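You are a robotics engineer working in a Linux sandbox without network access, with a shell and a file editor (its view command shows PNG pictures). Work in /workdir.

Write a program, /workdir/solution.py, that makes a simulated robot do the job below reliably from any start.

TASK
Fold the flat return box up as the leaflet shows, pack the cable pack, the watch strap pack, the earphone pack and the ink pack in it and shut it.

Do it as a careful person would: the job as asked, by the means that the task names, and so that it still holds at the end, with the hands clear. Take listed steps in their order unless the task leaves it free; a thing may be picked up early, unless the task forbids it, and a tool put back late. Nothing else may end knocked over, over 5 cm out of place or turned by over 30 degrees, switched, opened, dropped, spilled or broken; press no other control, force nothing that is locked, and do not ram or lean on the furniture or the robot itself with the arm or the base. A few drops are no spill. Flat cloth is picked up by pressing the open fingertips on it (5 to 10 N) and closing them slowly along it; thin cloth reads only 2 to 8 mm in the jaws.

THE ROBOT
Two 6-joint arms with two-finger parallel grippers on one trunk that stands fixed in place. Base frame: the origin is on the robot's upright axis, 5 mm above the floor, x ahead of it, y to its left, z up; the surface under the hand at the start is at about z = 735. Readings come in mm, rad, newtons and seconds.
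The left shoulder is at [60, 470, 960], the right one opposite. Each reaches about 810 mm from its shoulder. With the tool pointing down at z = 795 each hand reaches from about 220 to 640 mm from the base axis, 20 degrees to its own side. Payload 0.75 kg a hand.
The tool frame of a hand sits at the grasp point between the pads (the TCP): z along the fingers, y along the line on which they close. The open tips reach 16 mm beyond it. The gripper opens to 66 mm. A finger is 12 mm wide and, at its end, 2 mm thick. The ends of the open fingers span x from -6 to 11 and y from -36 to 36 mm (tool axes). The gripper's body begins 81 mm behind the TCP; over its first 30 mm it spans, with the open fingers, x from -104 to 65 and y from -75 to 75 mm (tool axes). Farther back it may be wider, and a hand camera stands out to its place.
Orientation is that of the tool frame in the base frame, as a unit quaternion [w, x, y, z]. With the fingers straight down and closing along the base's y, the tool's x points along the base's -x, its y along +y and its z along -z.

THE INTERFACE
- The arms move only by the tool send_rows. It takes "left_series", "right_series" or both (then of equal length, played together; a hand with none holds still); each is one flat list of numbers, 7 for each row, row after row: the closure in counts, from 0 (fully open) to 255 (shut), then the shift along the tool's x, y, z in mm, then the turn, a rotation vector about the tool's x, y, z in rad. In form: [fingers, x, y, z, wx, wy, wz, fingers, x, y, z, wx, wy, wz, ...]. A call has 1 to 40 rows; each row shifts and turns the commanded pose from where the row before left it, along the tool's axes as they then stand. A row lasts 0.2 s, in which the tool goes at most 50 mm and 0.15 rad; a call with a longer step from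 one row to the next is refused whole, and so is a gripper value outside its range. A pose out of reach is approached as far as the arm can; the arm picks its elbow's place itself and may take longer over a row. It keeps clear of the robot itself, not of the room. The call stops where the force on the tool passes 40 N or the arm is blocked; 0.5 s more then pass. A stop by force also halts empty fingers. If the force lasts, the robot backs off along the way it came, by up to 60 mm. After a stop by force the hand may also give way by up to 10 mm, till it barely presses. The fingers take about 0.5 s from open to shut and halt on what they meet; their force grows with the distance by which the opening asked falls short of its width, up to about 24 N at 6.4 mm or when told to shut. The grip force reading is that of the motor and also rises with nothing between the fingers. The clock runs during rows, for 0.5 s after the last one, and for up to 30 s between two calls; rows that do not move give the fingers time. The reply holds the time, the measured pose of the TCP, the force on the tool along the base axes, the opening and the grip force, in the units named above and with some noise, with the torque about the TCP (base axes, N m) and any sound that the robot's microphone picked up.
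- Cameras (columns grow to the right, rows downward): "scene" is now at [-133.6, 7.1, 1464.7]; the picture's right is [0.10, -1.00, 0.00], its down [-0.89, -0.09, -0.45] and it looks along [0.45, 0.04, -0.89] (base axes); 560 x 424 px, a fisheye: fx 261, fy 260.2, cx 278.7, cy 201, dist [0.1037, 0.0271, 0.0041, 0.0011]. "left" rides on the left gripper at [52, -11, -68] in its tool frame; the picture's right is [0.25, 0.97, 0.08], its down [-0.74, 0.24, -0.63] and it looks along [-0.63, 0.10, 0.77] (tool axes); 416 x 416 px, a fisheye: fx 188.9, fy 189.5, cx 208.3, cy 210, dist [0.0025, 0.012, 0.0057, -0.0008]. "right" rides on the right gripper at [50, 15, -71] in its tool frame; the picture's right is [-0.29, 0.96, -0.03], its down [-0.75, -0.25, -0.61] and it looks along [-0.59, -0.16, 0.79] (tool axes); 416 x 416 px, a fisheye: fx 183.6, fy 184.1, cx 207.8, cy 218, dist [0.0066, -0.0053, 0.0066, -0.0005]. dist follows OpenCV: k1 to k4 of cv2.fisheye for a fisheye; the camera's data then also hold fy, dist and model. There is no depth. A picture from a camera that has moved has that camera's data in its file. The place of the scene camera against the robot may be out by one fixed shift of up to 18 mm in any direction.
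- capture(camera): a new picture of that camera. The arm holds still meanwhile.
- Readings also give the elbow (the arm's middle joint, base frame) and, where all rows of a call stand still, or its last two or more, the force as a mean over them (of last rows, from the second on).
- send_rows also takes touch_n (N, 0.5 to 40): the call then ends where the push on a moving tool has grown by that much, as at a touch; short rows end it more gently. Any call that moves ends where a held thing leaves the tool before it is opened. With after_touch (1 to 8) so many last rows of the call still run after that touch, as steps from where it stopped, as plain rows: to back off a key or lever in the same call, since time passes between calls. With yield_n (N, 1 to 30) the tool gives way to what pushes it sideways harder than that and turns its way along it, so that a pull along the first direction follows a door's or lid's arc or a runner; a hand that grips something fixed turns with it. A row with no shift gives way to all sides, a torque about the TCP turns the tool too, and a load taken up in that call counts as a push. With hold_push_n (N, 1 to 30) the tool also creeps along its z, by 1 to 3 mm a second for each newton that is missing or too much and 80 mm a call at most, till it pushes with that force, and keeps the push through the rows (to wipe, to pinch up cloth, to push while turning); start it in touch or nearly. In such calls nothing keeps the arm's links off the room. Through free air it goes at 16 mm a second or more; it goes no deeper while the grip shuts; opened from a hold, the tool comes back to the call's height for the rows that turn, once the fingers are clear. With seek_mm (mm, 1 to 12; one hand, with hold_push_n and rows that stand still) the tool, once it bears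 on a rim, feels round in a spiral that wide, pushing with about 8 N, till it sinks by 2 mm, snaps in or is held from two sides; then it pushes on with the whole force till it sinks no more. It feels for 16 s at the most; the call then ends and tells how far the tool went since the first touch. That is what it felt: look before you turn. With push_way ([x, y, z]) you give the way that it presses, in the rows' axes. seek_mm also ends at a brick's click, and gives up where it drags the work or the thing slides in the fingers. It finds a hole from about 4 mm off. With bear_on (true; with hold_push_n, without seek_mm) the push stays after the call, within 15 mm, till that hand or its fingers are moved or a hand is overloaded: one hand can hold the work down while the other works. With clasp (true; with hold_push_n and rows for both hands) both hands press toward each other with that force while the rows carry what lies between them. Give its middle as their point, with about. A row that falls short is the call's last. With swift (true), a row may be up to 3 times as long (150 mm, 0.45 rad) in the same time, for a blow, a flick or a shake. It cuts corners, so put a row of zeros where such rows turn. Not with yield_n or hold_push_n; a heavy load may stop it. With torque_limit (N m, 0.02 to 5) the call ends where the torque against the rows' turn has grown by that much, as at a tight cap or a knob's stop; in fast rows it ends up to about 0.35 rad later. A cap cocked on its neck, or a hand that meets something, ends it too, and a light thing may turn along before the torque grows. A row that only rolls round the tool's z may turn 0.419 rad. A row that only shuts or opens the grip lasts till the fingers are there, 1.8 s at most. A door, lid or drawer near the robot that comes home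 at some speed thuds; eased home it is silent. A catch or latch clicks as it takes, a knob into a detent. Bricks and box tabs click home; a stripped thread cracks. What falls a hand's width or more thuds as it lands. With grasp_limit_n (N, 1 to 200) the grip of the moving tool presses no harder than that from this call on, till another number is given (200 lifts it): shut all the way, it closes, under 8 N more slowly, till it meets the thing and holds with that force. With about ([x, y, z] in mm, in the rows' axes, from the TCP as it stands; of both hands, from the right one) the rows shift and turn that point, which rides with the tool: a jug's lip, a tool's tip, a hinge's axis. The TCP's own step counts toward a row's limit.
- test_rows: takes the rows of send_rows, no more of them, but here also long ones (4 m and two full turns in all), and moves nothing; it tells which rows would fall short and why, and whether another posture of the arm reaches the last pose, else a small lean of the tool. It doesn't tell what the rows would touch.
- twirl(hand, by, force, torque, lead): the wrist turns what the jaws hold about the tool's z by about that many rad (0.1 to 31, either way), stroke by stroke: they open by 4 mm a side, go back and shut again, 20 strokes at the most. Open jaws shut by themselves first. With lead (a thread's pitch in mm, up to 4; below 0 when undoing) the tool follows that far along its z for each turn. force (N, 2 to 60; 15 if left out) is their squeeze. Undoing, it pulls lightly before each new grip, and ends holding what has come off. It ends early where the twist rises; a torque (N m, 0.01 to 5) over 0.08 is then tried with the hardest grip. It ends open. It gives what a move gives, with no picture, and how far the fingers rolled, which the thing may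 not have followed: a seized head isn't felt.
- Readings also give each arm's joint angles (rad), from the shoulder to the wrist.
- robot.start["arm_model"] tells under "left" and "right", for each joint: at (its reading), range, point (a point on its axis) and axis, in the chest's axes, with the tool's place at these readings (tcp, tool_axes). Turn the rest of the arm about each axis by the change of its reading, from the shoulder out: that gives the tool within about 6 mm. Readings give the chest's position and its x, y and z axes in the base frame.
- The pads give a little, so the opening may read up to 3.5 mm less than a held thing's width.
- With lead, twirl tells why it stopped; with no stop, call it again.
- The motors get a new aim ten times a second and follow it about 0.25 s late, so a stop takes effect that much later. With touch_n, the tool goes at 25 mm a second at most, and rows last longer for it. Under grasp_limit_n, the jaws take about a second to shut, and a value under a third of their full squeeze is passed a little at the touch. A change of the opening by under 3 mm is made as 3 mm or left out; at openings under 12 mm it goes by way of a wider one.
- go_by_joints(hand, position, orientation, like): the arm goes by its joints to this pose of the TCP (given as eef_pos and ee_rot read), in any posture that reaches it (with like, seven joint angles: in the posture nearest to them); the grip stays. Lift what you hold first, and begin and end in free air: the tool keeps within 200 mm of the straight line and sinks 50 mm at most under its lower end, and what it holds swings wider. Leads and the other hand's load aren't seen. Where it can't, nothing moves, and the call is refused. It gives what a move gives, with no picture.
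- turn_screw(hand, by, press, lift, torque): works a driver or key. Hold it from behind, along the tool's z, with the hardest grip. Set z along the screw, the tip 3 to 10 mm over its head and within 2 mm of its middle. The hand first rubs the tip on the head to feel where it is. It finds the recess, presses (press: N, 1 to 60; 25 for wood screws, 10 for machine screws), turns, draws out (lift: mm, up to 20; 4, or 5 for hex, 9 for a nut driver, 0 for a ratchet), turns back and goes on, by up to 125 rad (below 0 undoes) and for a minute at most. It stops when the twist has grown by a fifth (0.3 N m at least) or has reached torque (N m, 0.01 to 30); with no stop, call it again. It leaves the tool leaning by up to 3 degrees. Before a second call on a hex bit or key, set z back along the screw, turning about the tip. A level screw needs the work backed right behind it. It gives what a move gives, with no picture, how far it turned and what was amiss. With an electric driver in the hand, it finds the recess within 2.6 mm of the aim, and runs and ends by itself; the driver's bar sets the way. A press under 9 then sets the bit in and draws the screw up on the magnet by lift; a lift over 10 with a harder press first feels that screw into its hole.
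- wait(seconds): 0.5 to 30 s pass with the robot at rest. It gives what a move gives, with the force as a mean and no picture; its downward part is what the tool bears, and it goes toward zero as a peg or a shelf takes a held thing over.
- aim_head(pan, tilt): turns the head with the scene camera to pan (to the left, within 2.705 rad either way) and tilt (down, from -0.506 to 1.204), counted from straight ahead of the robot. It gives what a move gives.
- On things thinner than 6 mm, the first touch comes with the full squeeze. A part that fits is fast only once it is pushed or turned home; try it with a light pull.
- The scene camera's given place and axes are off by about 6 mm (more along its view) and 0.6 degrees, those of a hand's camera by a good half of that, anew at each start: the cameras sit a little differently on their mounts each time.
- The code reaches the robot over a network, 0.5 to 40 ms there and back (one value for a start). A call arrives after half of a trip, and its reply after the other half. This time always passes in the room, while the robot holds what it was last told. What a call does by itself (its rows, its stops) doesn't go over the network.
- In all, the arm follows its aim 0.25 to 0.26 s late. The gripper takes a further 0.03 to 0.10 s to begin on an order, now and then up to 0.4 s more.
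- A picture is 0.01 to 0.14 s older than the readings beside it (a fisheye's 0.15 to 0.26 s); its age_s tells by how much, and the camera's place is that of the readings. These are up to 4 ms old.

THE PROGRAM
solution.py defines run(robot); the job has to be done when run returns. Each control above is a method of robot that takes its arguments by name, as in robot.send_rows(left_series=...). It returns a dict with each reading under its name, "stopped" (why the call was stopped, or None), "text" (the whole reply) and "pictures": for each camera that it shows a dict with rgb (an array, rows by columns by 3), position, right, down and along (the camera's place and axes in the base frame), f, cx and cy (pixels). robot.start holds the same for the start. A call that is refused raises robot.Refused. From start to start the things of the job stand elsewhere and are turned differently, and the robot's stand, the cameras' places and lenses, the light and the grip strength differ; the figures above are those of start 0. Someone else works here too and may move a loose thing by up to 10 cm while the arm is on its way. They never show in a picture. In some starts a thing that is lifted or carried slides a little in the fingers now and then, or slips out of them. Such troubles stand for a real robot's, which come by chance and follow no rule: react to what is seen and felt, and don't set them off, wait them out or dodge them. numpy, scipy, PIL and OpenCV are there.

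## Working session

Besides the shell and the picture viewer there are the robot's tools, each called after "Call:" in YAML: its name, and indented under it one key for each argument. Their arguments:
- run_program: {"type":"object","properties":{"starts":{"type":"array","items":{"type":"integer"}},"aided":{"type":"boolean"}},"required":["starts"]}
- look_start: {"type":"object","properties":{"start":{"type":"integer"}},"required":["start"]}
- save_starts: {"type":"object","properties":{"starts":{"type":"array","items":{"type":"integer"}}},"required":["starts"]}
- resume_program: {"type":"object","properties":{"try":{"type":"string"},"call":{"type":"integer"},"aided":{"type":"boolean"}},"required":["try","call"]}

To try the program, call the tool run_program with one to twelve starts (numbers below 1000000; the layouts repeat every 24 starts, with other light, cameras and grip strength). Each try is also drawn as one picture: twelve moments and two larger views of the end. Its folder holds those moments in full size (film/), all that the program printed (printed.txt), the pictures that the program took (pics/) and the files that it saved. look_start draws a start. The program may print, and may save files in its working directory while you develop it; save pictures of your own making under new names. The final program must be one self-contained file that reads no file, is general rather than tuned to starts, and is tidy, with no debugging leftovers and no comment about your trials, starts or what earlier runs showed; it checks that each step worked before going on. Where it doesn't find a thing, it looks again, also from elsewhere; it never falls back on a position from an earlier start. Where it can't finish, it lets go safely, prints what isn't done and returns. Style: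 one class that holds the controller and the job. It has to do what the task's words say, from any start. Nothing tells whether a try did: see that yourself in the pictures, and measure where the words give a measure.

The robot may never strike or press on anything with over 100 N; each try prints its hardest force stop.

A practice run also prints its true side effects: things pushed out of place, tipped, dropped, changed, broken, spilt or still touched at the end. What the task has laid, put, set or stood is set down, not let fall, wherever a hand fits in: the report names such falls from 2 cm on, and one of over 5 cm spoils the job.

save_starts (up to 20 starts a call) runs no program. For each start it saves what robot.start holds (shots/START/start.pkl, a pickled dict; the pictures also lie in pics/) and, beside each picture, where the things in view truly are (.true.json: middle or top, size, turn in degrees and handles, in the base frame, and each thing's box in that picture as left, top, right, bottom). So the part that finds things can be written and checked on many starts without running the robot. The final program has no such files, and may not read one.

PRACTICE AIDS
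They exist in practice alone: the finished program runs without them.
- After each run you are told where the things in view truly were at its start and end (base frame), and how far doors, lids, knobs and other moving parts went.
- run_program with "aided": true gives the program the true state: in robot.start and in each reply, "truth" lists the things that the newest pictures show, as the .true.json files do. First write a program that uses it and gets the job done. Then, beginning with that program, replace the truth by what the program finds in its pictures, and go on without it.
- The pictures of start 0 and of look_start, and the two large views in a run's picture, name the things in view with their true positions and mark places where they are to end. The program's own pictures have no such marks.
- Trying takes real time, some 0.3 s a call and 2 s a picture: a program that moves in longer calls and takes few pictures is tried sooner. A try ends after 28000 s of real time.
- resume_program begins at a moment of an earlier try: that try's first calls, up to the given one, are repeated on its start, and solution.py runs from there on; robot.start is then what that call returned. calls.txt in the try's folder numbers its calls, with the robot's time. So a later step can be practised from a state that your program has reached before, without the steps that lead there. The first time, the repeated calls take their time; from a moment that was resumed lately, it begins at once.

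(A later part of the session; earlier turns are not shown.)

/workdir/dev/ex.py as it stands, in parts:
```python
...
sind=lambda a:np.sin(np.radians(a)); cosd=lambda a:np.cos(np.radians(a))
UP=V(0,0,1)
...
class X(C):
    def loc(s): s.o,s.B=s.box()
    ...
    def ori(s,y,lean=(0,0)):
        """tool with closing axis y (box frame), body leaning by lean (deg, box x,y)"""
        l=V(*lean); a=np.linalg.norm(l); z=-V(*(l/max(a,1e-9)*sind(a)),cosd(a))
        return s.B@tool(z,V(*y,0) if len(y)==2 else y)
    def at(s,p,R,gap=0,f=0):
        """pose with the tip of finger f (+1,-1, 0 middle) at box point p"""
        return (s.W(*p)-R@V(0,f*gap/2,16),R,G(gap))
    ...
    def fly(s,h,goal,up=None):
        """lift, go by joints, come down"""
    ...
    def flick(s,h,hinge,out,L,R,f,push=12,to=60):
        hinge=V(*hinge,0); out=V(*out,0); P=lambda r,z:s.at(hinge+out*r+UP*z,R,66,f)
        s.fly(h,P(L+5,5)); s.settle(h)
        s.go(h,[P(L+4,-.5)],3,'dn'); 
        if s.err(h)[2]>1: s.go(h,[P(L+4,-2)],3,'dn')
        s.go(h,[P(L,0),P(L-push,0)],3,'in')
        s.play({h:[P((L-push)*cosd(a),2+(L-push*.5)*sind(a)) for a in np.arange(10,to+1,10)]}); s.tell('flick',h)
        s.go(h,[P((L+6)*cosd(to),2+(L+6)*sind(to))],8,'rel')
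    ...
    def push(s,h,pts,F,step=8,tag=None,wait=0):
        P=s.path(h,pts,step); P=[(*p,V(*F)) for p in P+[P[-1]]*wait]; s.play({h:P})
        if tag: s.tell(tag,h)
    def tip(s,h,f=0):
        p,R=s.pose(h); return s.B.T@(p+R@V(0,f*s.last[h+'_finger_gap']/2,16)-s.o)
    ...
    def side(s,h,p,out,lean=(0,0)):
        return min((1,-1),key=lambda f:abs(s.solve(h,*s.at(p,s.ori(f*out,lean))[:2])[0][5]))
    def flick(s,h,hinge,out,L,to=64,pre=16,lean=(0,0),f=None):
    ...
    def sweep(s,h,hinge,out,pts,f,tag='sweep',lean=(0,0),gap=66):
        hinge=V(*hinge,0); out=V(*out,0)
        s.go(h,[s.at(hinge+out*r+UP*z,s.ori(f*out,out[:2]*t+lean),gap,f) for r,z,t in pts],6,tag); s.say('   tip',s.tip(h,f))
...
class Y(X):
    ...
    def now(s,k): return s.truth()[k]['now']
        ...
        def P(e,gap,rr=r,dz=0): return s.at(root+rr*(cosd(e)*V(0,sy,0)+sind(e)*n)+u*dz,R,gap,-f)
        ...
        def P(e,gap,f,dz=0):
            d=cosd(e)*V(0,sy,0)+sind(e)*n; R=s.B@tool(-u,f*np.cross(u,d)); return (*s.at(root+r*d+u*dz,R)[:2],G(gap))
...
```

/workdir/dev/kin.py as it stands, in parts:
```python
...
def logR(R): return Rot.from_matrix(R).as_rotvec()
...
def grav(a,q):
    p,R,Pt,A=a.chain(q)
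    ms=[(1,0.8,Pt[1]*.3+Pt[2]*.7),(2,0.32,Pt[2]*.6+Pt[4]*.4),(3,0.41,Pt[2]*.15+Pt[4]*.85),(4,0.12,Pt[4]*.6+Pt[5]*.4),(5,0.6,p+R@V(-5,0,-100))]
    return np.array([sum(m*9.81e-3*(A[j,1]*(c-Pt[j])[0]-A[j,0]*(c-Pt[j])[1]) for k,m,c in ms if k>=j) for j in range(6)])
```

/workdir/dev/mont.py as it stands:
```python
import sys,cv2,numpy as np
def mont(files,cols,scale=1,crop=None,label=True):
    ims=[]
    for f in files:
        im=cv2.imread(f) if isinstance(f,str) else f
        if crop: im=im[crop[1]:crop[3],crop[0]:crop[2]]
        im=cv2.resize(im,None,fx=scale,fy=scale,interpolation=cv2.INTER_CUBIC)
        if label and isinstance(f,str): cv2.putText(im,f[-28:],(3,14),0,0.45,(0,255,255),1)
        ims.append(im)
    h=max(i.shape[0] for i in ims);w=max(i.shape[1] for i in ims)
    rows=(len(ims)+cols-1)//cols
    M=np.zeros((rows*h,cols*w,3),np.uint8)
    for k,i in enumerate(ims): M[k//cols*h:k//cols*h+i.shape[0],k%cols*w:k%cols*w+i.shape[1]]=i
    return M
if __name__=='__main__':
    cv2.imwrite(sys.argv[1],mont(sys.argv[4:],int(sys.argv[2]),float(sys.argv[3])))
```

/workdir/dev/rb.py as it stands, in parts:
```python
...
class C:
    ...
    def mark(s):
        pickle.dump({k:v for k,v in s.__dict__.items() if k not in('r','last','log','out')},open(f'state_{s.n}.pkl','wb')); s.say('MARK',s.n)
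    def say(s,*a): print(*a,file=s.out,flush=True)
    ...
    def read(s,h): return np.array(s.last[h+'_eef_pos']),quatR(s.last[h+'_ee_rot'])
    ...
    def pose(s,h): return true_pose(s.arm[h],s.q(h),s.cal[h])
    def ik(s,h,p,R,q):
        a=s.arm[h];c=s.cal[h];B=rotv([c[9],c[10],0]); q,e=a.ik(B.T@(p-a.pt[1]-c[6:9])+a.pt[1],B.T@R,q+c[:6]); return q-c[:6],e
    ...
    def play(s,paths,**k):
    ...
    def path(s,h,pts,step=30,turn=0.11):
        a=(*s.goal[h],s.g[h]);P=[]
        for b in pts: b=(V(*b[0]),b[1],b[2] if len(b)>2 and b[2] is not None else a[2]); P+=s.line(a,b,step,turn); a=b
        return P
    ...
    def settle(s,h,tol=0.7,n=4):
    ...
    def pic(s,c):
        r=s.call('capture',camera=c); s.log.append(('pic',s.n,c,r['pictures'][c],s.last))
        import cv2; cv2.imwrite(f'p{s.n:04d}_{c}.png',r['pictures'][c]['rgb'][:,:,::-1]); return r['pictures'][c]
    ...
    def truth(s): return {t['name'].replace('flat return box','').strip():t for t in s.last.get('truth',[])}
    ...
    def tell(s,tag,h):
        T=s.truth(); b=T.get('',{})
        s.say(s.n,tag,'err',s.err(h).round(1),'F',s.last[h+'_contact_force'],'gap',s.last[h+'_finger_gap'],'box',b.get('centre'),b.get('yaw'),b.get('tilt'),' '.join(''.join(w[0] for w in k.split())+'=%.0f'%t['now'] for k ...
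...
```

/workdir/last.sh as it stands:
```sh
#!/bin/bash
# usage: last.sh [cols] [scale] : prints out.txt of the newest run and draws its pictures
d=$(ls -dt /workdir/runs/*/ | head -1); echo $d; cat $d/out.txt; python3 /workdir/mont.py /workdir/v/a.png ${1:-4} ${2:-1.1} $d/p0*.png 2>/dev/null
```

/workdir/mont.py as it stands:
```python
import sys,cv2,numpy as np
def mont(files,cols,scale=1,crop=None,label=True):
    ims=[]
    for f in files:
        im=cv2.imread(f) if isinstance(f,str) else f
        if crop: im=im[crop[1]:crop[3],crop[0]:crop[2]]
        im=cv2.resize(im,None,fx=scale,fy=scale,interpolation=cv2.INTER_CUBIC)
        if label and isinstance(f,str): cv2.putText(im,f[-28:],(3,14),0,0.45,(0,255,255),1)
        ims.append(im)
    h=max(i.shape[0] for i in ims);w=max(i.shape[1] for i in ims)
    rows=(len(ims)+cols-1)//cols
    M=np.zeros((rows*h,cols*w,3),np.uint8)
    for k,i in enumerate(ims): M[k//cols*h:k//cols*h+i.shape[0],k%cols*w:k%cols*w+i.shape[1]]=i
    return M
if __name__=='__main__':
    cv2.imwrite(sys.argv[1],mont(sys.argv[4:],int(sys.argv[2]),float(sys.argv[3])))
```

View /workdir/runs/027_start4/film.png

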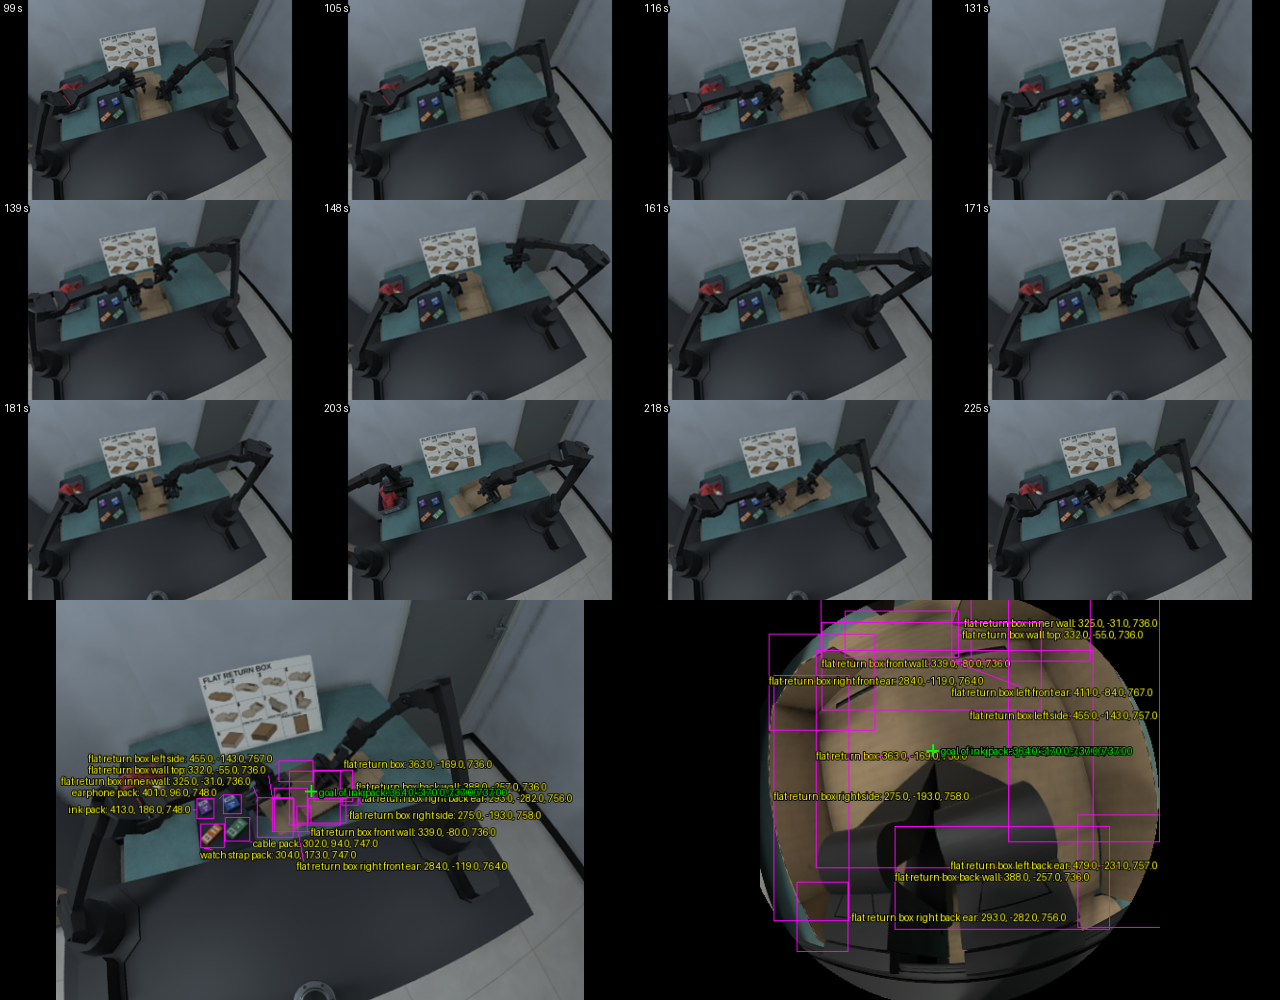

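```bash
cd /workdir && cat > solution.py <<'E'
import sys; sys.path.insert(0,'/workdir/dev')
from ex import *
def run(robot):
    c=Y(robot,state=('027_start4',97)); h='left'; c.pic('scene'); c.loc()
    f=c.flick(h,(0,-69),(0,-1),95,to=32,pre=13)
    c.pic(h)
    a=c.now('front wall')
    if a<8: return
    c.sweep(h,(0,-69),(0,-1),[(104,5,20),(94,5,20)],f)
    for A in((20,),(35,),(50,),(65,),(80,),(90,),(100,)):
        c.sweep(h,(0,-69),(0,-1),[(92*cosd(a),1.5+97*sind(a)-14,25) for a in A],f)
    c.pic(h); c.pic('right'); c.mark()
    for r,z in((-28,75),(-38,66),(-45,55)):
        c.sweep(h,(0,-69),(0,-1),[(r,z,25)],f)
    c.pic(h); c.pic('right'); c.mark()
E
```

```text
(no output)
```

Call:
resume_program:
  try: "027_start4"
  call: 97
  aided: true

```text
start 4: the program ran to its end; ended at 225 s after 9 calls; force stops 0; side effects: flat box is still touched; picture: runs/028_start4/film.png
truly, at the start (base frame, mm): flat return box middle [315.0, -120.0, 736.0], turned -89.0 degrees; cable pack middle [302.0, 94.0, 747.0], turned -144.0 degrees; flat return box inside top [317.0, -120.0, 737.0], turned -89.0 degrees; watch strap pack middle [304.0, 173.0, 747.0], turned -143.0 degrees; earphone pack middle [401.0, 96.0, 748.0], turned 105.0 degrees; ink pack middle [413.0, 186.0, 748.0], turned 105.0 degrees; flat return box back wall middle [407.0, -119.0, 736.0], turned to -0.0 degrees (shut 90.0, open 0.0); flat return box right side middle [317.0, -229.0, 736.0], turned to 0.0 degrees (shut 90.0, open 0.0); flat return box front wall middle [223.0, -121.0, 736.0], turned to -0.0 degrees (shut 90.0, open 0.0); flat return box left side middle [314.0, -11.0, 736.0], turned to 0.0 degrees (shut 90.0, open 0.0); flat return box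 wall top middle [198.0, -122.0, 736.0], turned to -0.0 degrees (shut 90.0, open 0.0); flat return box right back ear middle [408.0, -227.0, 736.0], turned to 0.0 degrees (shut 90.0, open 0.0); flat return box right front ear middle [223.0, -230.0, 736.0], turned to -0.0 degrees (shut 90.0, open 0.0); flat return box left back ear middle [405.0, -10.0, 736.0], turned to 0.0 degrees (shut 90.0, open 0.0); flat return box inner wall middle [172.0, -122.0, 736.0], turned to 0.0 degrees (shut 90.0, open 0.0); flat return box left front ear middle [219.0, -12.0, 736.0], turned to -0.0 degrees (shut 90.0, open 0.0)
truly, at the end (base frame, mm): flat return box middle [364.0, -170.0, 736.0], turned -164.0 degrees; cable pack middle [302.0, 94.0, 747.0], turned -144.0 degrees; flat return box inside top [364.0, -171.0, 737.0], turned -164.0 degrees; watch strap pack middle [304.0, 173.0, 747.0], turned -143.0 degrees; earphone pack middle [401.0, 96.0, 748.0], turned 105.0 degrees; ink pack middle [413.0, 186.0, 748.0], turned 105.0 degrees; flat return box inner wall middle [325.0, -32.0, 737.0], turned to -0.8 degrees (shut 90.0, open 0.0); flat return box wall top middle [332.0, -56.0, 737.0], turned to -1.2 degrees (shut 90.0, open 0.0); flat return box front wall middle [339.0, -81.0, 737.0], turned to 1.9 degrees (shut 90.0, open 0.0); flat return box back wall middle [388.0, -258.0, 736.0], turned to 0.0 degrees (shut 90.0, open 0.0); flat return box right side middle [276.0, -194.0, 758.0], turned to 77.5 degrees (shut 90.0, open 0.0); flat return box right front ear middle [284.0, -120.0, 764.0], turned to 83.4 degrees (shut 90.0, open 0.0); flat return box left side middle [455.0, -144.0, 757.0], turned to 69.0 degrees (shut 90.0, open 0.0); flat return box left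 front ear middle [411.0, -85.0, 767.0], turned to 83.8 degrees (shut 90.0, open 0.0); flat return box left back ear middle [480.0, -232.0, 757.0], turned to -0.9 degrees (shut 90.0, open 0.0); flat return box right back ear middle [293.0, -283.0, 756.0], turned to -15.9 degrees (shut 90.0, open 0.0)
truly, parts that move: flat return box back wall turns from 90 (shut) to 0 (open) degrees: -0 at the start, -0 to -0 on the way, 0 at the end; flat return box right side turns from 90 (shut) to 0 (open) degrees: 0 at the start, 0 to 77.6 on the way, 77.5 at the end; flat return box front wall turns from 90 (shut) to 0 (open) degrees: -0 at the start, -0 to 1.9 on the way, 1.9 at the end; flat return box left side turns from 90 (shut) to 0 (open) degrees: 0 at the start, 0 to 69 on the way, 69 at the end; flat return box wall top turns from 90 (shut) to 0 (open) degrees: -0 at the start, -1.2 to -0 on the way, -1.2 at the end; flat return box right back ear turns from 90 (shut) to 0 (open) degrees: 0 at the start, -16 to 0 on the way, -15.9 at the end; flat return box right front ear turns from 90 (shut) to 0 (open) degrees: -0 at the start, -0 to 83.4 on the way, 83.4 at the end; flat return box left back ear turns from 90 (shut) to 0 (open) degrees: 0 at the start, -0.9 to 0 on the way, -0.9 at the end
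```

```bash
cd /workdir && ./last.sh 3 1
```

```text
/workdir/runs/028_start4/
102 dn err [-0.3 -0.2  0.1] F [0.8, 0.5, 11.3] gap 66.1 box [363.0, -168.0, 736.0] -165.0 0 lbe=-1 lfe=84 ls=69 rbe=-16 rfe=83 rs=78
   tip [   0.56 -167.92   -0.37]
103 in err [-3.6 -1.8  0.3] F [-2.0, 8.9, 6.7] gap 66.1 box [363.0, -168.0, 736.0] -165.0 0 lbe=-1 lfe=84 ls=69 rbe=-16 rfe=83 rs=78
   tip [   3.78 -163.18   -0.21]
104 flick err [-13.4 -10.7   0.6] F [-3.4, 7.0, 0.7] gap 66.1 box [364.0, -170.0, 736.0] -164.0 0 fw=2 iw=-1 lbe=-1 lfe=84 ls=69 rbe=-16 rfe=83 rs=78 wt=-1
   tip [  15.35 -142.41   49.9 ]
105 rel err [-2.  -0.7 -2.1] F [4.1, -7.0, -2.2] gap 66.1 box [364.0, -170.0, 736.0] -164.0 0 fw=2 iw=-1 lbe=-1 lfe=84 ls=69 rbe=-16 rfe=83 rs=78 wt=-1
```

```bash
cd /workdir && cat >> dev/ex.py <<'E'
    def flick(s,h,hinge,out,L,to=64,pre=16,lean=(0,0),f=None,spiral=0,roll=0,da=8):
        hinge=V(*hinge,0); out=V(*out,0); f=f or s.side(h,hinge,out); P=lambda r,z,t=6:s.at(hinge+out*r+UP*z,s.ori(f*out,out[:2]*t+lean),66,f)
        s.fly(h,P(L+4,6)); s.settle(h,1,2)
        s.push(h,[P(L+4,-.5)],-UP*2,3,'dn'); z=s.tip(h,f)[2]; s.say('   tip',s.tip(h,f)); o=s.B@out
        s.play({h:[P(L+3,z+.5),P(L,z+.5),(*P(L,z+.5),-o*4),(*P(L,z+.5),-o*6),(*P(L,z),-o*6-UP*5)]}); s.tell('in',h); s.say('   tip',s.tip(h,f))
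        L=(s.tip(h,f)-hinge)@out
        rad=lambda a:o*cosd(a)+UP*sind(a)
        s.play({h:[(*P(L,z),-o*pre*.7),(*P(L,z),-o*pre)]+[(*P((L-spiral*a/to)*cosd(a),z+(L-spiral*a/to)*sind(a),6+roll*a/to),-rad(a)*pre*min(1,1.4-a/60)+3*rad(a+90)) for a in np.arange(da,to+1,da)]}); s.tell('flick',h); s.say('   tip',s.tip(h,f))
        return f
E
cat > solution.py <<'E'
import sys; sys.path.insert(0,'/workdir/dev')
from ex import *
def run(robot):
    c=Y(robot,state=('027_start4',97)); h='left'; c.pic('scene'); c.loc()
    c.play({'right':[(*c.goal['right'],255,-UP*22)]})
    f=c.flick(h,(0,-69),(0,-1),95,to=32,pre=13,spiral=8,roll=12)
    c.pic(h)
    a=c.now('front wall')
    if a<8: return
    c.mark()
    c.sweep(h,(0,-69),(0,-1),[(104,15,20),(104,5,20),(94,5,20)],f)
    for A in((20,),(35,),(50,),(65,),(80,),(90,),(100,)):
        c.sweep(h,(0,-69),(0,-1),[(92*cosd(a),1.5+97*sind(a)-14,25) for a in A],f)
    c.pic(h); c.pic('right'); c.mark()
    for r,z in((-28,75),(-38,66),(-45,55)):
        c.sweep(h,(0,-69),(0,-1),[(r,z,25)],f)
    c.pic(h); c.pic('right'); c.mark()
E
```

```text
(no output)
```

Call:
resume_program:
  try: "027_start4"
  call: 97
  aided: true

```text
start 4: the program ran to its end; ended at 225 s after 9 calls; force stops 0; side effects: flat box is still touched; flat box inner is still touched; picture: runs/029_start4/film.png
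truly, at the start (base frame, mm): flat return box middle [315.0, -120.0, 736.0], turned -89.0 degrees; cable pack middle [302.0, 94.0, 747.0], turned -144.0 degrees; flat return box inside top [317.0, -120.0, 737.0], turned -89.0 degrees; watch strap pack middle [304.0, 173.0, 747.0], turned -143.0 degrees; earphone pack middle [401.0, 96.0, 748.0], turned 105.0 degrees; ink pack middle [413.0, 186.0, 748.0], turned 105.0 degrees; flat return box back wall middle [407.0, -119.0, 736.0], turned to -0.0 degrees (shut 90.0, open 0.0); flat return box right side middle [317.0, -229.0, 736.0], turned to 0.0 degrees (shut 90.0, open 0.0); flat return box front wall middle [223.0, -121.0, 736.0], turned to -0.0 degrees (shut 90.0, open 0.0); flat return box left side middle [314.0, -11.0, 736.0], turned to 0.0 degrees (shut 90.0, open 0.0); flat return box wall top middle [198.0, -122.0, 736.0], turned to -0.0 degrees (shut 90.0, open 0.0); flat return box right back ear middle [408.0, -227.0, 736.0], turned to 0.0 degrees (shut 90.0, open 0.0); flat return box right front ear middle [223.0, -230.0, 736.0], turned to -0.0 degrees (shut 90.0, open 0.0); flat return box left back ear middle [405.0, -10.0, 736.0], turned to 0.0 degrees (shut 90.0, open 0.0); flat return box inner wall middle [172.0, -122.0, 736.0], turned to 0.0 degrees (shut 90.0, open 0.0); flat return box left front ear middle [219.0, -12.0, 736.0], turned to -0.0 degrees (shut 90.0, open 0.0)
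truly, at the end (base frame, mm): flat return box middle [364.0, -171.0, 736.0], turned -165.0 degrees; cable pack middle [302.0, 94.0, 747.0], turned -144.0 degrees; flat return box inside top [365.0, -173.0, 737.0], turned -165.0 degrees; watch strap pack middle [304.0, 173.0, 747.0], turned -143.0 degrees; earphone pack middle [401.0, 96.0, 748.0], turned 105.0 degrees; ink pack middle [413.0, 186.0, 748.0], turned 105.0 degrees; flat return box inner wall middle [326.0, -33.0, 736.0], turned to -0.1 degrees (shut 90.0, open 0.0); flat return box wall top middle [333.0, -58.0, 736.0], turned to -0.1 degrees (shut 90.0, open 0.0); flat return box front wall middle [340.0, -83.0, 736.0], turned to 0.3 degrees (shut 90.0, open 0.0); flat return box back wall middle [389.0, -260.0, 736.0], turned to 0.0 degrees (shut 90.0, open 0.0); flat return box right front ear middle [284.0, -122.0, 764.0], turned to 83.4 degrees (shut 90.0, open 0.0); flat return box left front ear middle [411.0, -87.0, 767.0], turned to 83.7 degrees (shut 90.0, open 0.0); flat return box right side middle [276.0, -196.0, 758.0], turned to 77.5 degrees (shut 90.0, open 0.0); flat return box left side middle [455.0, -146.0, 757.0], turned to 69.0 degrees (shut 90.0, open 0.0); flat return box left back ear middle [480.0, -234.0, 757.0], turned to -0.9 degrees (shut 90.0, open 0.0); flat return box right back ear middle [293.0, -284.0, 756.0], turned to -15.9 degrees (shut 90.0, open 0.0)
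truly, parts that move: flat return box back wall turns from 90 (shut) to 0 (open) degrees: -0 at the start, -0 to -0 on the way, 0 at the end; flat return box right side turns from 90 (shut) to 0 (open) degrees: 0 at the start, 0 to 77.6 on the way, 77.5 at the end; flat return box front wall turns from 90 (shut) to 0 (open) degrees: -0 at the start, -0 to 0.3 on the way, 0.3 at the end; flat return box left side turns from 90 (shut) to 0 (open) degrees: 0 at the start, 0 to 69 on the way, 69 at the end; flat return box wall top turns from 90 (shut) to 0 (open) degrees: -0 at the start, -0.1 to -0 on the way, -0.1 at the end; flat return box right back ear turns from 90 (shut) to 0 (open) degrees: 0 at the start, -16 to 0 on the way, -15.9 at the end; flat return box right front ear turns from 90 (shut) to 0 (open) degrees: -0 at the start, -0 to 83.4 on the way, 83.4 at the end; flat return box left back ear turns from 90 (shut) to 0 (open) degrees: 0 at the start, -0.9 to 0 on the way, -0.9 at the end
```

```bash
cd /workdir && ./last.sh 3 1
```

```text
/workdir/runs/029_start4/
103 dn err [ 0.6 -0.9  0.1] F [-1.9, 7.2, 5.6] gap 66.1 box [363.0, -168.0, 736.0] -165.0 0 lbe=-1 lfe=84 ls=69 rbe=-16 rfe=83 rs=78
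   tip [  -0.41 -167.11   -0.31]
104 in err [ 0.7 -1.4  0.1] F [-3.1, 9.7, 8.9] gap 66.1 box [363.0, -168.0, 736.0] -165.0 0 lbe=-1 lfe=84 ls=69 rbe=-16 rfe=83 rs=78
   tip [  -0.28 -162.53   -0.23]
   >> stopped in row 6 (left hand): the arm was blocked (hand on something outside); the commanded pose is now the measured one
105 flick err [0. 0. 0.] F [0.3, 0.2, -1.1] gap 66.1 box [364.0, -171.0, 736.0] -165.0 0 lbe=-1 lfe=84 ls=69 rbe=-16 rfe=83 rs=78
   tip [   0.07 -160.01    0.41]
```

```bash
cd /workdir && python3 mont.py v/a.png 3 1 runs/028_start4/p0*.png runs/029_start4/p0*left.png runs/029_start4/film/11*.png runs/028_start4/film/11*.png; tail -12 runs/029_start4/calls.txt | cut -c1-900
```

```text
95 202.8 s capture
96 209.1 s send_rows
97 210.8 s send_rows
98 210.8 s capture
99 211.6 s send_rows
100 218.4 s send_rows
101 219.1 s send_rows
102 219.8 s send_rows
103 220.9 s send_rows
104 222.4 s send_rows
105 224.7 s send_rows
106 224.7 s capture
```

View /workdir/v/a.png

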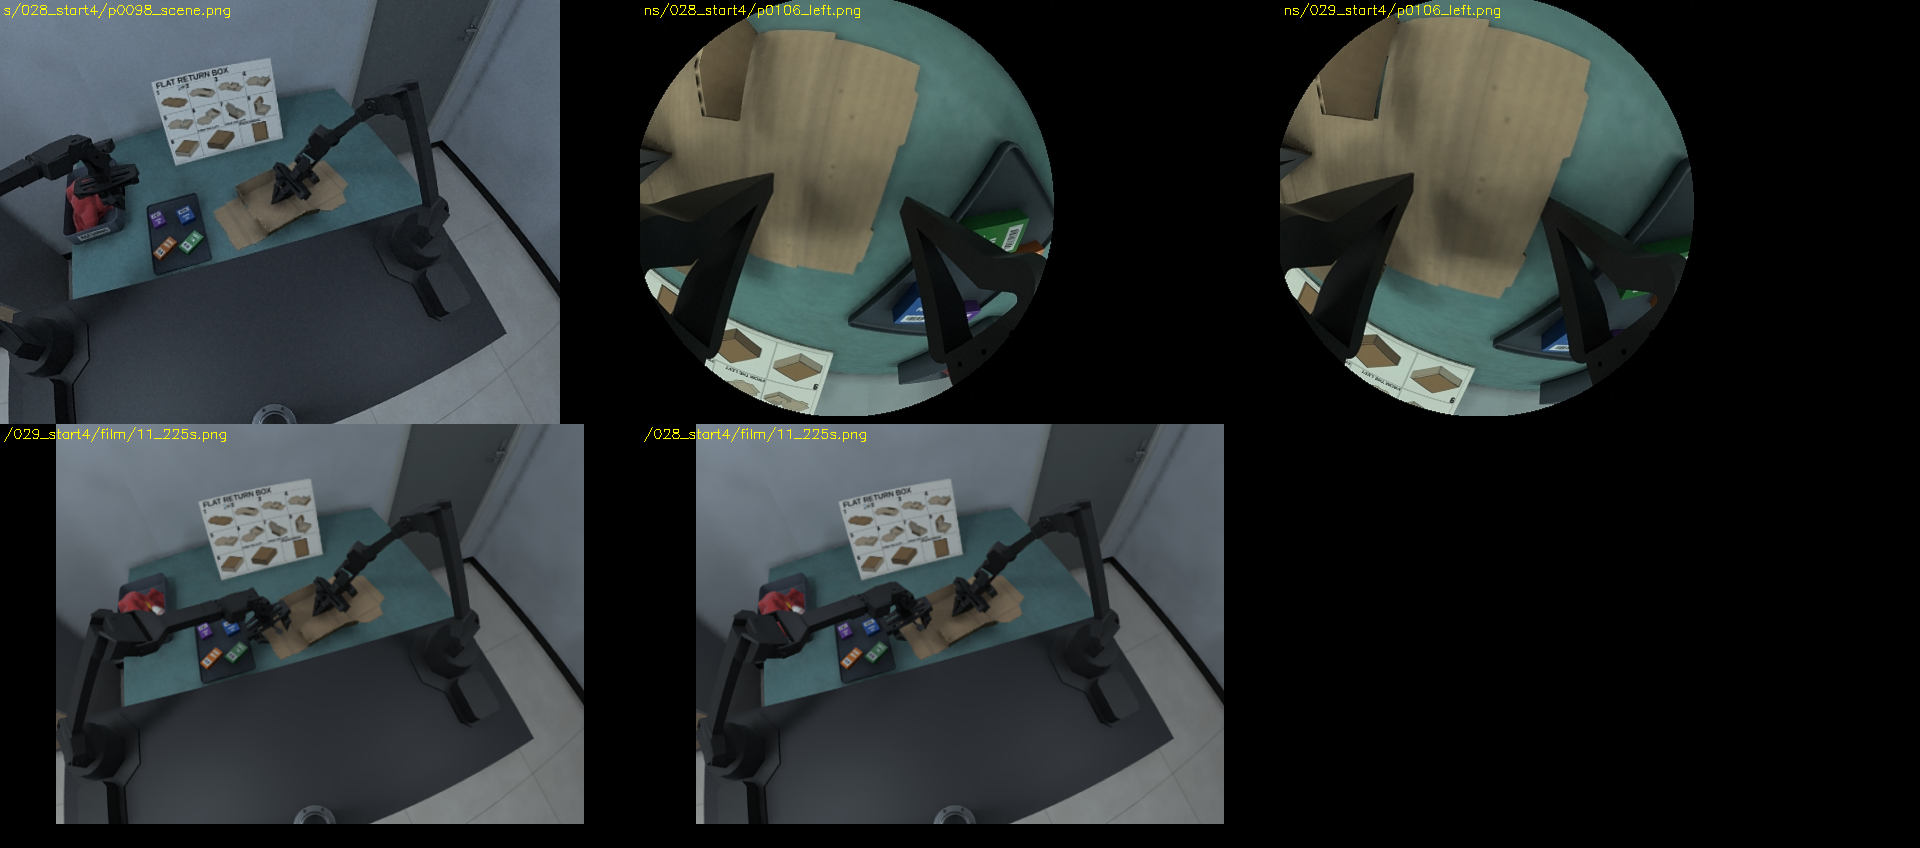

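```bash
cd /workdir && cat > solution.py <<'E'
import sys; sys.path.insert(0,'/workdir/dev')
from ex import *
def run(robot):
    s=Y(robot,state=('027_start4',97)); h='left'; s.pic('scene'); s.loc()
    s.play({'right':[(*s.goal['right'],255,-UP*22)]})
    hinge=V(0,-69,0); out=V(0,-1,0); L=95; pre=13
    f=s.side(h,hinge,out); P=lambda r,z,t=6:s.at(hinge+out*r+UP*z,s.ori(f*out,out[:2]*t),66,f)
    s.fly(h,P(L+4,6)); s.settle(h,1,2)
    s.push(h,[P(L+4,-.5)],-UP*2,3,'dn'); z=s.tip(h,f)[2]; s.say('   tip',s.tip(h,f)); o=s.B@out
    def rep(t):
        s.tell(t,h); T=s.truth(); s.say('   tip',s.tip(h,f),'cmd-read',s.B.T@(s.cmd[h][0]-s.read(h)[0]),'rot',np.degrees(s.B.T@logR(s.pose(h)[1]@s.goal[h][1].T)),'fw',T['front wall']['now'],T['wall top']['now'],'FR',s.last['right_contact_force'])
    s.play({h:[P(L+3,z+.5),P(L,z+.5),(*P(L,z+.5),-o*4),(*P(L,z+.5),-o*6),(*P(L,z),-o*6-UP*5)]}); rep('in')
    L=(s.tip(h,f)-hinge)@out
    rad=lambda a:o*cosd(a)+UP*sind(a)
    s.play({h:[(*P(L,z),-o*pre*.7),(*P(L,z),-o*pre)]}); rep('pre'); s.pic(h)
    for a in (1,2,3,4,6,8,10,13,16,20,24,28):
        s.play({h:[(*P(L*cosd(a),z+L*sind(a)),-rad(a)*pre*min(1,1.4-a/60)+min(a/4,3)*rad(a+90))]}); rep('a%d'%a)
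        if a in (3,8,16): s.pic(h)
        if s.last['stopped']: break
E
```

```text
(no output)
```

Call:
resume_program:
  try: "027_start4"
  call: 97
  aided: true

```text
start 4: the program ran to its end; ended at 232 s after 24 calls; force stops 0; side effects: flat box is still touched; flat box inner is still touched; picture: runs/030_start4/film.png
truly, at the start (base frame, mm): flat return box middle [315.0, -120.0, 736.0], turned -89.0 degrees; cable pack middle [302.0, 94.0, 747.0], turned -144.0 degrees; flat return box inside top [317.0, -120.0, 737.0], turned -89.0 degrees; watch strap pack middle [304.0, 173.0, 747.0], turned -143.0 degrees; earphone pack middle [401.0, 96.0, 748.0], turned 105.0 degrees; ink pack middle [413.0, 186.0, 748.0], turned 105.0 degrees; flat return box back wall middle [407.0, -119.0, 736.0], turned to -0.0 degrees (shut 90.0, open 0.0); flat return box right side middle [317.0, -229.0, 736.0], turned to 0.0 degrees (shut 90.0, open 0.0); flat return box front wall middle [223.0, -121.0, 736.0], turned to -0.0 degrees (shut 90.0, open 0.0); flat return box left side middle [314.0, -11.0, 736.0], turned to 0.0 degrees (shut 90.0, open 0.0); flat return box wall top middle [198.0, -122.0, 736.0], turned to -0.0 degrees (shut 90.0, open 0.0); flat return box right back ear middle [408.0, -227.0, 736.0], turned to 0.0 degrees (shut 90.0, open 0.0); flat return box right front ear middle [223.0, -230.0, 736.0], turned to -0.0 degrees (shut 90.0, open 0.0); flat return box left back ear middle [405.0, -10.0, 736.0], turned to 0.0 degrees (shut 90.0, open 0.0); flat return box inner wall middle [172.0, -122.0, 736.0], turned to 0.0 degrees (shut 90.0, open 0.0); flat return box left front ear middle [219.0, -12.0, 736.0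], turned to -0.0 degrees (shut 90.0, open 0.0)
truly, at the end (base frame, mm): flat return box middle [364.0, -170.0, 736.0], turned -164.0 degrees; cable pack middle [302.0, 94.0, 747.0], turned -144.0 degrees; flat return box inside top [364.0, -172.0, 737.0], turned -164.0 degrees; watch strap pack middle [304.0, 173.0, 747.0], turned -143.0 degrees; earphone pack middle [401.0, 96.0, 748.0], turned 105.0 degrees; ink pack middle [413.0, 186.0, 748.0], turned 105.0 degrees; flat return box inner wall middle [327.0, -37.0, 758.0], turned to 9.7 degrees (shut 90.0, open 0.0); flat return box wall top middle [333.0, -58.0, 745.0], turned to 10.7 degrees (shut 90.0, open 0.0); flat return box front wall middle [339.0, -82.0, 740.0], turned to 10.5 degrees (shut 90.0, open 0.0); flat return box back wall middle [388.0, -259.0, 736.0], turned to 0.0 degrees (shut 90.0, open 0.0); flat return box right front ear middle [284.0, -121.0, 764.0], turned to 83.4 degrees (shut 90.0, open 0.0); flat return box left front ear middle [411.0, -86.0, 767.0], turned to 83.7 degrees (shut 90.0, open 0.0); flat return box right side middle [276.0, -195.0, 758.0], turned to 77.5 degrees (shut 90.0, open 0.0); flat return box left side middle [455.0, -145.0, 757.0], turned to 69.0 degrees (shut 90.0, open 0.0); flat return box left back ear middle [480.0, -233.0, 757.0], turned to -0.9 degrees (shut 90.0, open 0.0); flat return box right back ear middle [293.0, -283.0, 756.0], turned to -15.9 degrees (shut 90.0, open 0.0)
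truly, parts that move: flat return box back wall turns from 90 (shut) to 0 (open) degrees: -0 at the start, -0 to -0 on the way, 0 at the end; flat return box right side turns from 90 (shut) to 0 (open) degrees: 0 at the start, 0 to 77.6 on the way, 77.5 at the end; flat return box front wall turns from 90 (shut) to 0 (open) degrees: -0 at the start, -0 to 10.5 on the way, 10.5 at the end; flat return box left side turns from 90 (shut) to 0 (open) degrees: 0 at the start, 0 to 69 on the way, 69 at the end; flat return box wall top turns from 90 (shut) to 0 (open) degrees: -0 at the start, -0 to 10.7 on the way, 10.7 at the end; flat return box right back ear turns from 90 (shut) to 0 (open) degrees: 0 at the start, -16 to 0 on the way, -15.9 at the end; flat return box right front ear turns from 90 (shut) to 0 (open) degrees: -0 at the start, -0 to 83.4 on the way, 83.4 at the end; flat return box left back ear turns from 90 (shut) to 0 (open) degrees: 0 at the start, -0.9 to 0 on the way, -0.9 at the end
```

```bash
cd /workdir && ./last.sh 3 1 | sed 's/lbe.*//'
```

```text
/workdir/runs/030_start4/
103 dn err [ 0.3  1.3 -0.2] F [-4.9, 12.7, 7.9] gap 66.1 box [363.0, -168.0, 736.0] -165.0 0 
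   tip [  -0.48 -169.46   -0.35]
104 in err [ 0.7 -1.3  0.1] F [-4.0, 12.1, 10.2] gap 66.1 box [363.0, -168.0, 736.0] -165.0 0 
   tip [  -0.27 -162.67   -0.21] cmd-read [ 8.89  3.46 -5.43] rot [-0.07 -0.17  0.07] fw 0.0 -0.0 FR [2.4, 3.1, 24.2]
105 pre err [ 0.5 -0.4  0.1] F [-6.0, 16.6, 6.7] gap 66.1 box [363.0, -169.0, 736.0] -165.0 0 
   tip [  -0.24 -162.3    -0.14] cmd-read [15.82 15.37  7.63] rot [-0.13 -0.42 -0.04] fw 0.0 -0.0 FR [0.8, 1.0, 26.3]
107 a1 err [ 0.6 -1.7 -1.2] F [1.8, 2.2, -4.4] gap 66.1 box [364.0, -170.0, 736.0] -165.0 0 
   tip [  -0.03 -160.84   -0.03] cmd-read [14.11 21.87 35.19] rot [ 0.23 -0.44 -0.01] fw 0.2 -0.0 FR [-0.9, -1.7, 29.0]
108 a2 err [ 0.6 -1.8 -2.8] F [1.2, 3.3, -4.0] gap 66.1 box [364.0, -170.0, 736.0] -165.0 0 
   tip [  -0.   -160.71   -0.03] cmd-read [14.12 21.73 36.82] rot [ 0.26 -0.44 -0.  ] fw 0.2 -0.0 FR [-0.4, -1.7, 29.8]
109 a3 err [ 0.6 -1.7 -4.4] F [1.5, 3.5, -3.6] gap 66.1 box [364.0, -170.0, 736.0] -165.0 0 
   tip [  -0.   -160.71   -0.03] cmd-read [14.17 21.71 38.44] rot [ 0.26 -0.44 -0.  ] fw 0.2 -0.0 FR [-1.7, -1.5, 29.5]
111 a4 err [ 0.6 -1.6 -6.1] F [2.6, 2.7, -5.0] gap 66.1 box [364.0, -170.0, 736.0] -165.0 0 
   tip [  -0.   -160.71   -0.03] cmd-read [14.22 21.72 40.06] rot [ 0.26 -0.44 -0.  ] fw 0.2 -0.0 FR [-1.2, -0.9, 29.8]
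112 a6 err [ 0.5 -1.  -8.4] F [1.5, 2.6, -6.4] gap 66.1 box [364.0, -170.0, 736.0] -165.0 0 fw=1 
   tip [  -0.11 -161.09    0.98] cmd-read [14.46 22.23 42.43] rot [ 0.04 -0.47 -0.02] fw 0.9 -0.0 FR [-0.4, -1.7, 29.2]
113 a8 err [  0.4  -0.6 -10.8] F [3.4, 0.7, -5.4] gap 66.1 box [364.0, -170.0, 736.0] -165.0 0 fw=1 
   tip [  -0.07 -161.18    1.93] cmd-read [14.61 22.47 44.79] rot [-0.06 -0.51 -0.02] fw 1.4 -0.0 FR [-0.1, -0.8, 29.9]
115 a10 err [  0.3  -0.4 -12.6] F [3.8, -1.2, -7.1] gap 66.1 box [364.0, -170.0, 736.0] -165.0 0 fw=2 
   tip [   0.03 -160.86    3.39] cmd-read [14.69 22.46 46.66] rot [-0.15 -0.54 -0.04] fw 2.0 0.2 FR [-0.9, -1.4, 29.7]
116 a13 err [  0.1   0.2 -14.2] F [3.7, 1.3, -6.4] gap 66.1 box [364.0, -170.0, 736.0] -165.0 0 fw=3 iw=1 
   tip [   0.01 -160.67    6.79] cmd-read [15.04 22.74 47.66] rot [-0.47 -0.63 -0.06] fw 3.2 1.3 FR [-1.4, -2.4, 28.5]
117 a16 err [ -0.    0.9 -15.3] F [2.9, 1.8, -6.2] gap 66.1 box [364.0, -170.0, 736.0] -165.0 0 fw=4 iw=2 
   tip [  -0.03 -160.19   10.51] cmd-read [15.35 22.37 46.84] rot [-0.73 -0.7  -0.09] fw 4.2 2.7 FR [-1.1, -0.4, 28.3]
119 a20 err [ -0.5   2.  -17.3] F [2.1, 2.0, -4.9] gap 66.1 box [364.0, -170.0, 736.0] -165.0 0 fw=5 iw=4 
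   tip [   0.13 -159.46   14.9 ] cmd-read [15.49 22.06 46.17] rot [-0.99 -0.79 -0.14] fw 5.2 4.4 FR [-0.5, -2.0, 28.4]
120 a24 err [ -0.5   2.6 -15. ] F [-0.8, 9.0, -1.7] gap 66.1 box [364.0, -170.0, 736.0] -165.0 0 fw=7 iw=7 
   tip [  -0.05 -157.44   23.09] cmd-read [16.69 17.04 24.39] rot [-0.7  -0.73 -0.1 ] fw 7.2 7.7 FR [-0.4, -1.5, 29.8]
121 a28 err [ -0.4   2.1 -11.5] F [-3.0, 10.9, 0.8] gap 66.1 box [364.0, -170.0, 736.0] -164.0 0 fw=10 iw=10 
   tip [   0.01 -154.17   32.49] cmd-read [16.09 13.45 12.58] rot [-0.69 -0.76 -0.16] fw 10.5 10.7 FR [-1.2, -2.4, 28.5]
```

```bash
cd /workdir && cat >> dev/ex.py <<'E'
    def joints(s,h):
        q=s.q(h); J=s.arm[h].jac(q)[2]; tau=J[:3].T@V(*s.last[h+'_contact_force'])/1000+J[3:].T@V(*s.last[h+'_wrist_torque'])
        qc,_=s.arm[h].ik(*s.cmd[h],q); s.say('   dq',((qc-q)*1000).round(0),'tau',(-tau).round(2),'qd-q',((s.qd[h]-q)*1000).round(0),'dir',s.dir[h].round(0),'G',grav(s.arm[h],q)[1:3].round(1))
E
sed -i "s/s.tell(t,h); T=s.truth(); s.say('   tip'.*/T=s.truth(); s.say(t,s.tip(h,f),T['front wall']['now'],T['wall top']['now']); s.joints(h)/; s/s.pic(h)/None/; s/24,28)/24,28,32,36,40)/" solution.py && sed -i "s/    def rep(t):/    s.say(s.lead[h]*1000,s.q(h))\n    def rep(t):/" solution.py && cat dev/plot.py | head -30
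```

```text
import numpy as np,cv2
COL=[(255,0,0),(0,0,255),(0,150,0),(0,140,255),(200,0,200),(150,150,0),(0,0,0)]
def plot(series,title='',w=400,h=280,line=False):
    im=np.full((h,w,3),255,np.uint8)
    X=np.concatenate([s[0] for s in series]);Y=np.concatenate([s[1] for s in series])
    x0,x1,y0,y1=X.min(),X.max()+1e-9,Y.min(),Y.max()+1e-9
    f=lambda x,y:(int(45+(x-x0)/(x1-x0)*(w-55)),int(h-20-(y-y0)/(y1-y0)*(h-40)))
    for t in np.linspace(0,1,5):
        x=x0+t*(x1-x0);y=y0+t*(y1-y0)
        cv2.line(im,f(x,y0),f(x,y1),(225,)*3);cv2.line(im,f(x0,y),f(x1,y),(225,)*3)
        cv2.putText(im,'%.3g'%x,(f(x,y0)[0]-20,h-5),0,.35,0);cv2.putText(im,'%.3g'%y,(0,f(x0,y)[1]),0,.35,0)
    for s,c in zip(series,COL*5):
        P=[f(x,y) for x,y in zip(s[0],s[1])]
        for p in P: cv2.circle(im,p,2,c,-1)
        if line: cv2.polylines(im,[np.array(P)],False,c)
    cv2.putText(im,title,(60,13),0,.45,0); return im
```

Call:
resume_program:
  try: "027_start4"
  call: 97
  aided: true

```text
start 4: the program ran to its end; ended at 234 s after 23 calls; force stops 0; side effects: flat box is still touched; picture: runs/031_start4/film.png
truly, at the start (base frame, mm): flat return box middle [315.0, -120.0, 736.0], turned -89.0 degrees; cable pack middle [302.0, 94.0, 747.0], turned -144.0 degrees; flat return box inside top [317.0, -120.0, 737.0], turned -89.0 degrees; watch strap pack middle [304.0, 173.0, 747.0], turned -143.0 degrees; earphone pack middle [401.0, 96.0, 748.0], turned 105.0 degrees; ink pack middle [413.0, 186.0, 748.0], turned 105.0 degrees; flat return box back wall middle [407.0, -119.0, 736.0], turned to -0.0 degrees (shut 90.0, open 0.0); flat return box right side middle [317.0, -229.0, 736.0], turned to 0.0 degrees (shut 90.0, open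 0.0); flat return box front wall middle [223.0, -121.0, 736.0], turned to -0.0 degrees (shut 90.0, open 0.0); flat return box left side middle [314.0, -11.0, 736.0], turned to 0.0 degrees (shut 90.0, open 0.0); flat return box wall top middle [198.0, -122.0, 736.0], turned to -0.0 degrees (shut 90.0, open 0.0); flat return box right back ear middle [408.0, -227.0, 736.0], turned to 0.0 degrees (shut 90.0, open 0.0); flat return box right front ear middle [223.0, -230.0, 736.0], turned to -0.0 degrees (shut 90.0, open 0.0); flat return box left back ear middle [405.0, -10.0, 736.0], turned to 0.0 degrees (shut 90.0, open 0.0); flat return box inner wall middle [172.0, -122.0, 736.0], turned to 0.0 degrees (shut 90.0, open 0.0); flat return box left front ear middle [219.0, -12.0, 736.0], turned to -0.0 degrees (shut 90.0, open 0.0)
truly, at the end (base frame, mm): flat return box middle [364.0, -171.0, 736.0], turned -165.0 degrees; cable pack middle [302.0, 94.0, 747.0], turned -144.0 degrees; flat return box inside top [365.0, -172.0, 737.0], turned -165.0 degrees; watch strap pack middle [304.0, 173.0, 747.0], turned -143.0 degrees; earphone pack middle [401.0, 96.0, 748.0], turned 105.0 degrees; ink pack middle [413.0, 186.0, 748.0], turned 105.0 degrees; flat return box back wall middle [389.0, -259.0, 736.0], turned to 0.0 degrees (shut 90.0, open 0.0); flat return box wall top middle [333.0, -57.0, 738.0], turned to -1.3 degrees (shut 90.0, open 0.0); flat return box front wall middle [340.0, -82.0, 737.0], turned to 2.4 degrees (shut 90.0, open 0.0); flat return box right front ear middle [284.0, -121.0, 764.0], turned to 83.4 degrees (shut 90.0, open 0.0); flat return box inner wall middle [326.0, -33.0, 738.0], turned to -0.9 degrees (shut 90.0, open 0.0); flat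 return box right side middle [276.0, -195.0, 758.0], turned to 77.5 degrees (shut 90.0, open 0.0); flat return box left side middle [455.0, -146.0, 757.0], turned to 69.0 degrees (shut 90.0, open 0.0); flat return box left front ear middle [411.0, -86.0, 767.0], turned to 83.7 degrees (shut 90.0, open 0.0); flat return box left back ear middle [480.0, -233.0, 757.0], turned to -0.9 degrees (shut 90.0, open 0.0); flat return box right back ear middle [294.0, -284.0, 756.0], turned to -15.9 degrees (shut 90.0, open 0.0)
truly, parts that move: flat return box back wall turns from 90 (shut) to 0 (open) degrees: -0 at the start, -0 to -0 on the way, 0 at the end; flat return box right side turns from 90 (shut) to 0 (open) degrees: 0 at the start, 0 to 77.6 on the way, 77.5 at the end; flat return box front wall turns from 90 (shut) to 0 (open) degrees: -0 at the start, -0 to 18.4 on the way, 2.4 at the end; flat return box left side turns from 90 (shut) to 0 (open) degrees: 0 at the start, 0 to 69 on the way, 69 at the end; flat return box wall top turns from 90 (shut) to 0 (open) degrees: -0 at the start, -1.3 to 13.7 on the way, -1.3 at the end; flat return box right back ear turns from 90 (shut) to 0 (open) degrees: 0 at the start, -16 to 0 on the way, -15.9 at the end; flat return box right front ear turns from 90 (shut) to 0 (open) degrees: -0 at the start, -0 to 83.4 on the way, 83.4 at the end; flat return box left back ear turns from 90 (shut) to 0 (open) degrees: 0 at the start, -0.9 to 0 on the way, -0.9 at the end
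```

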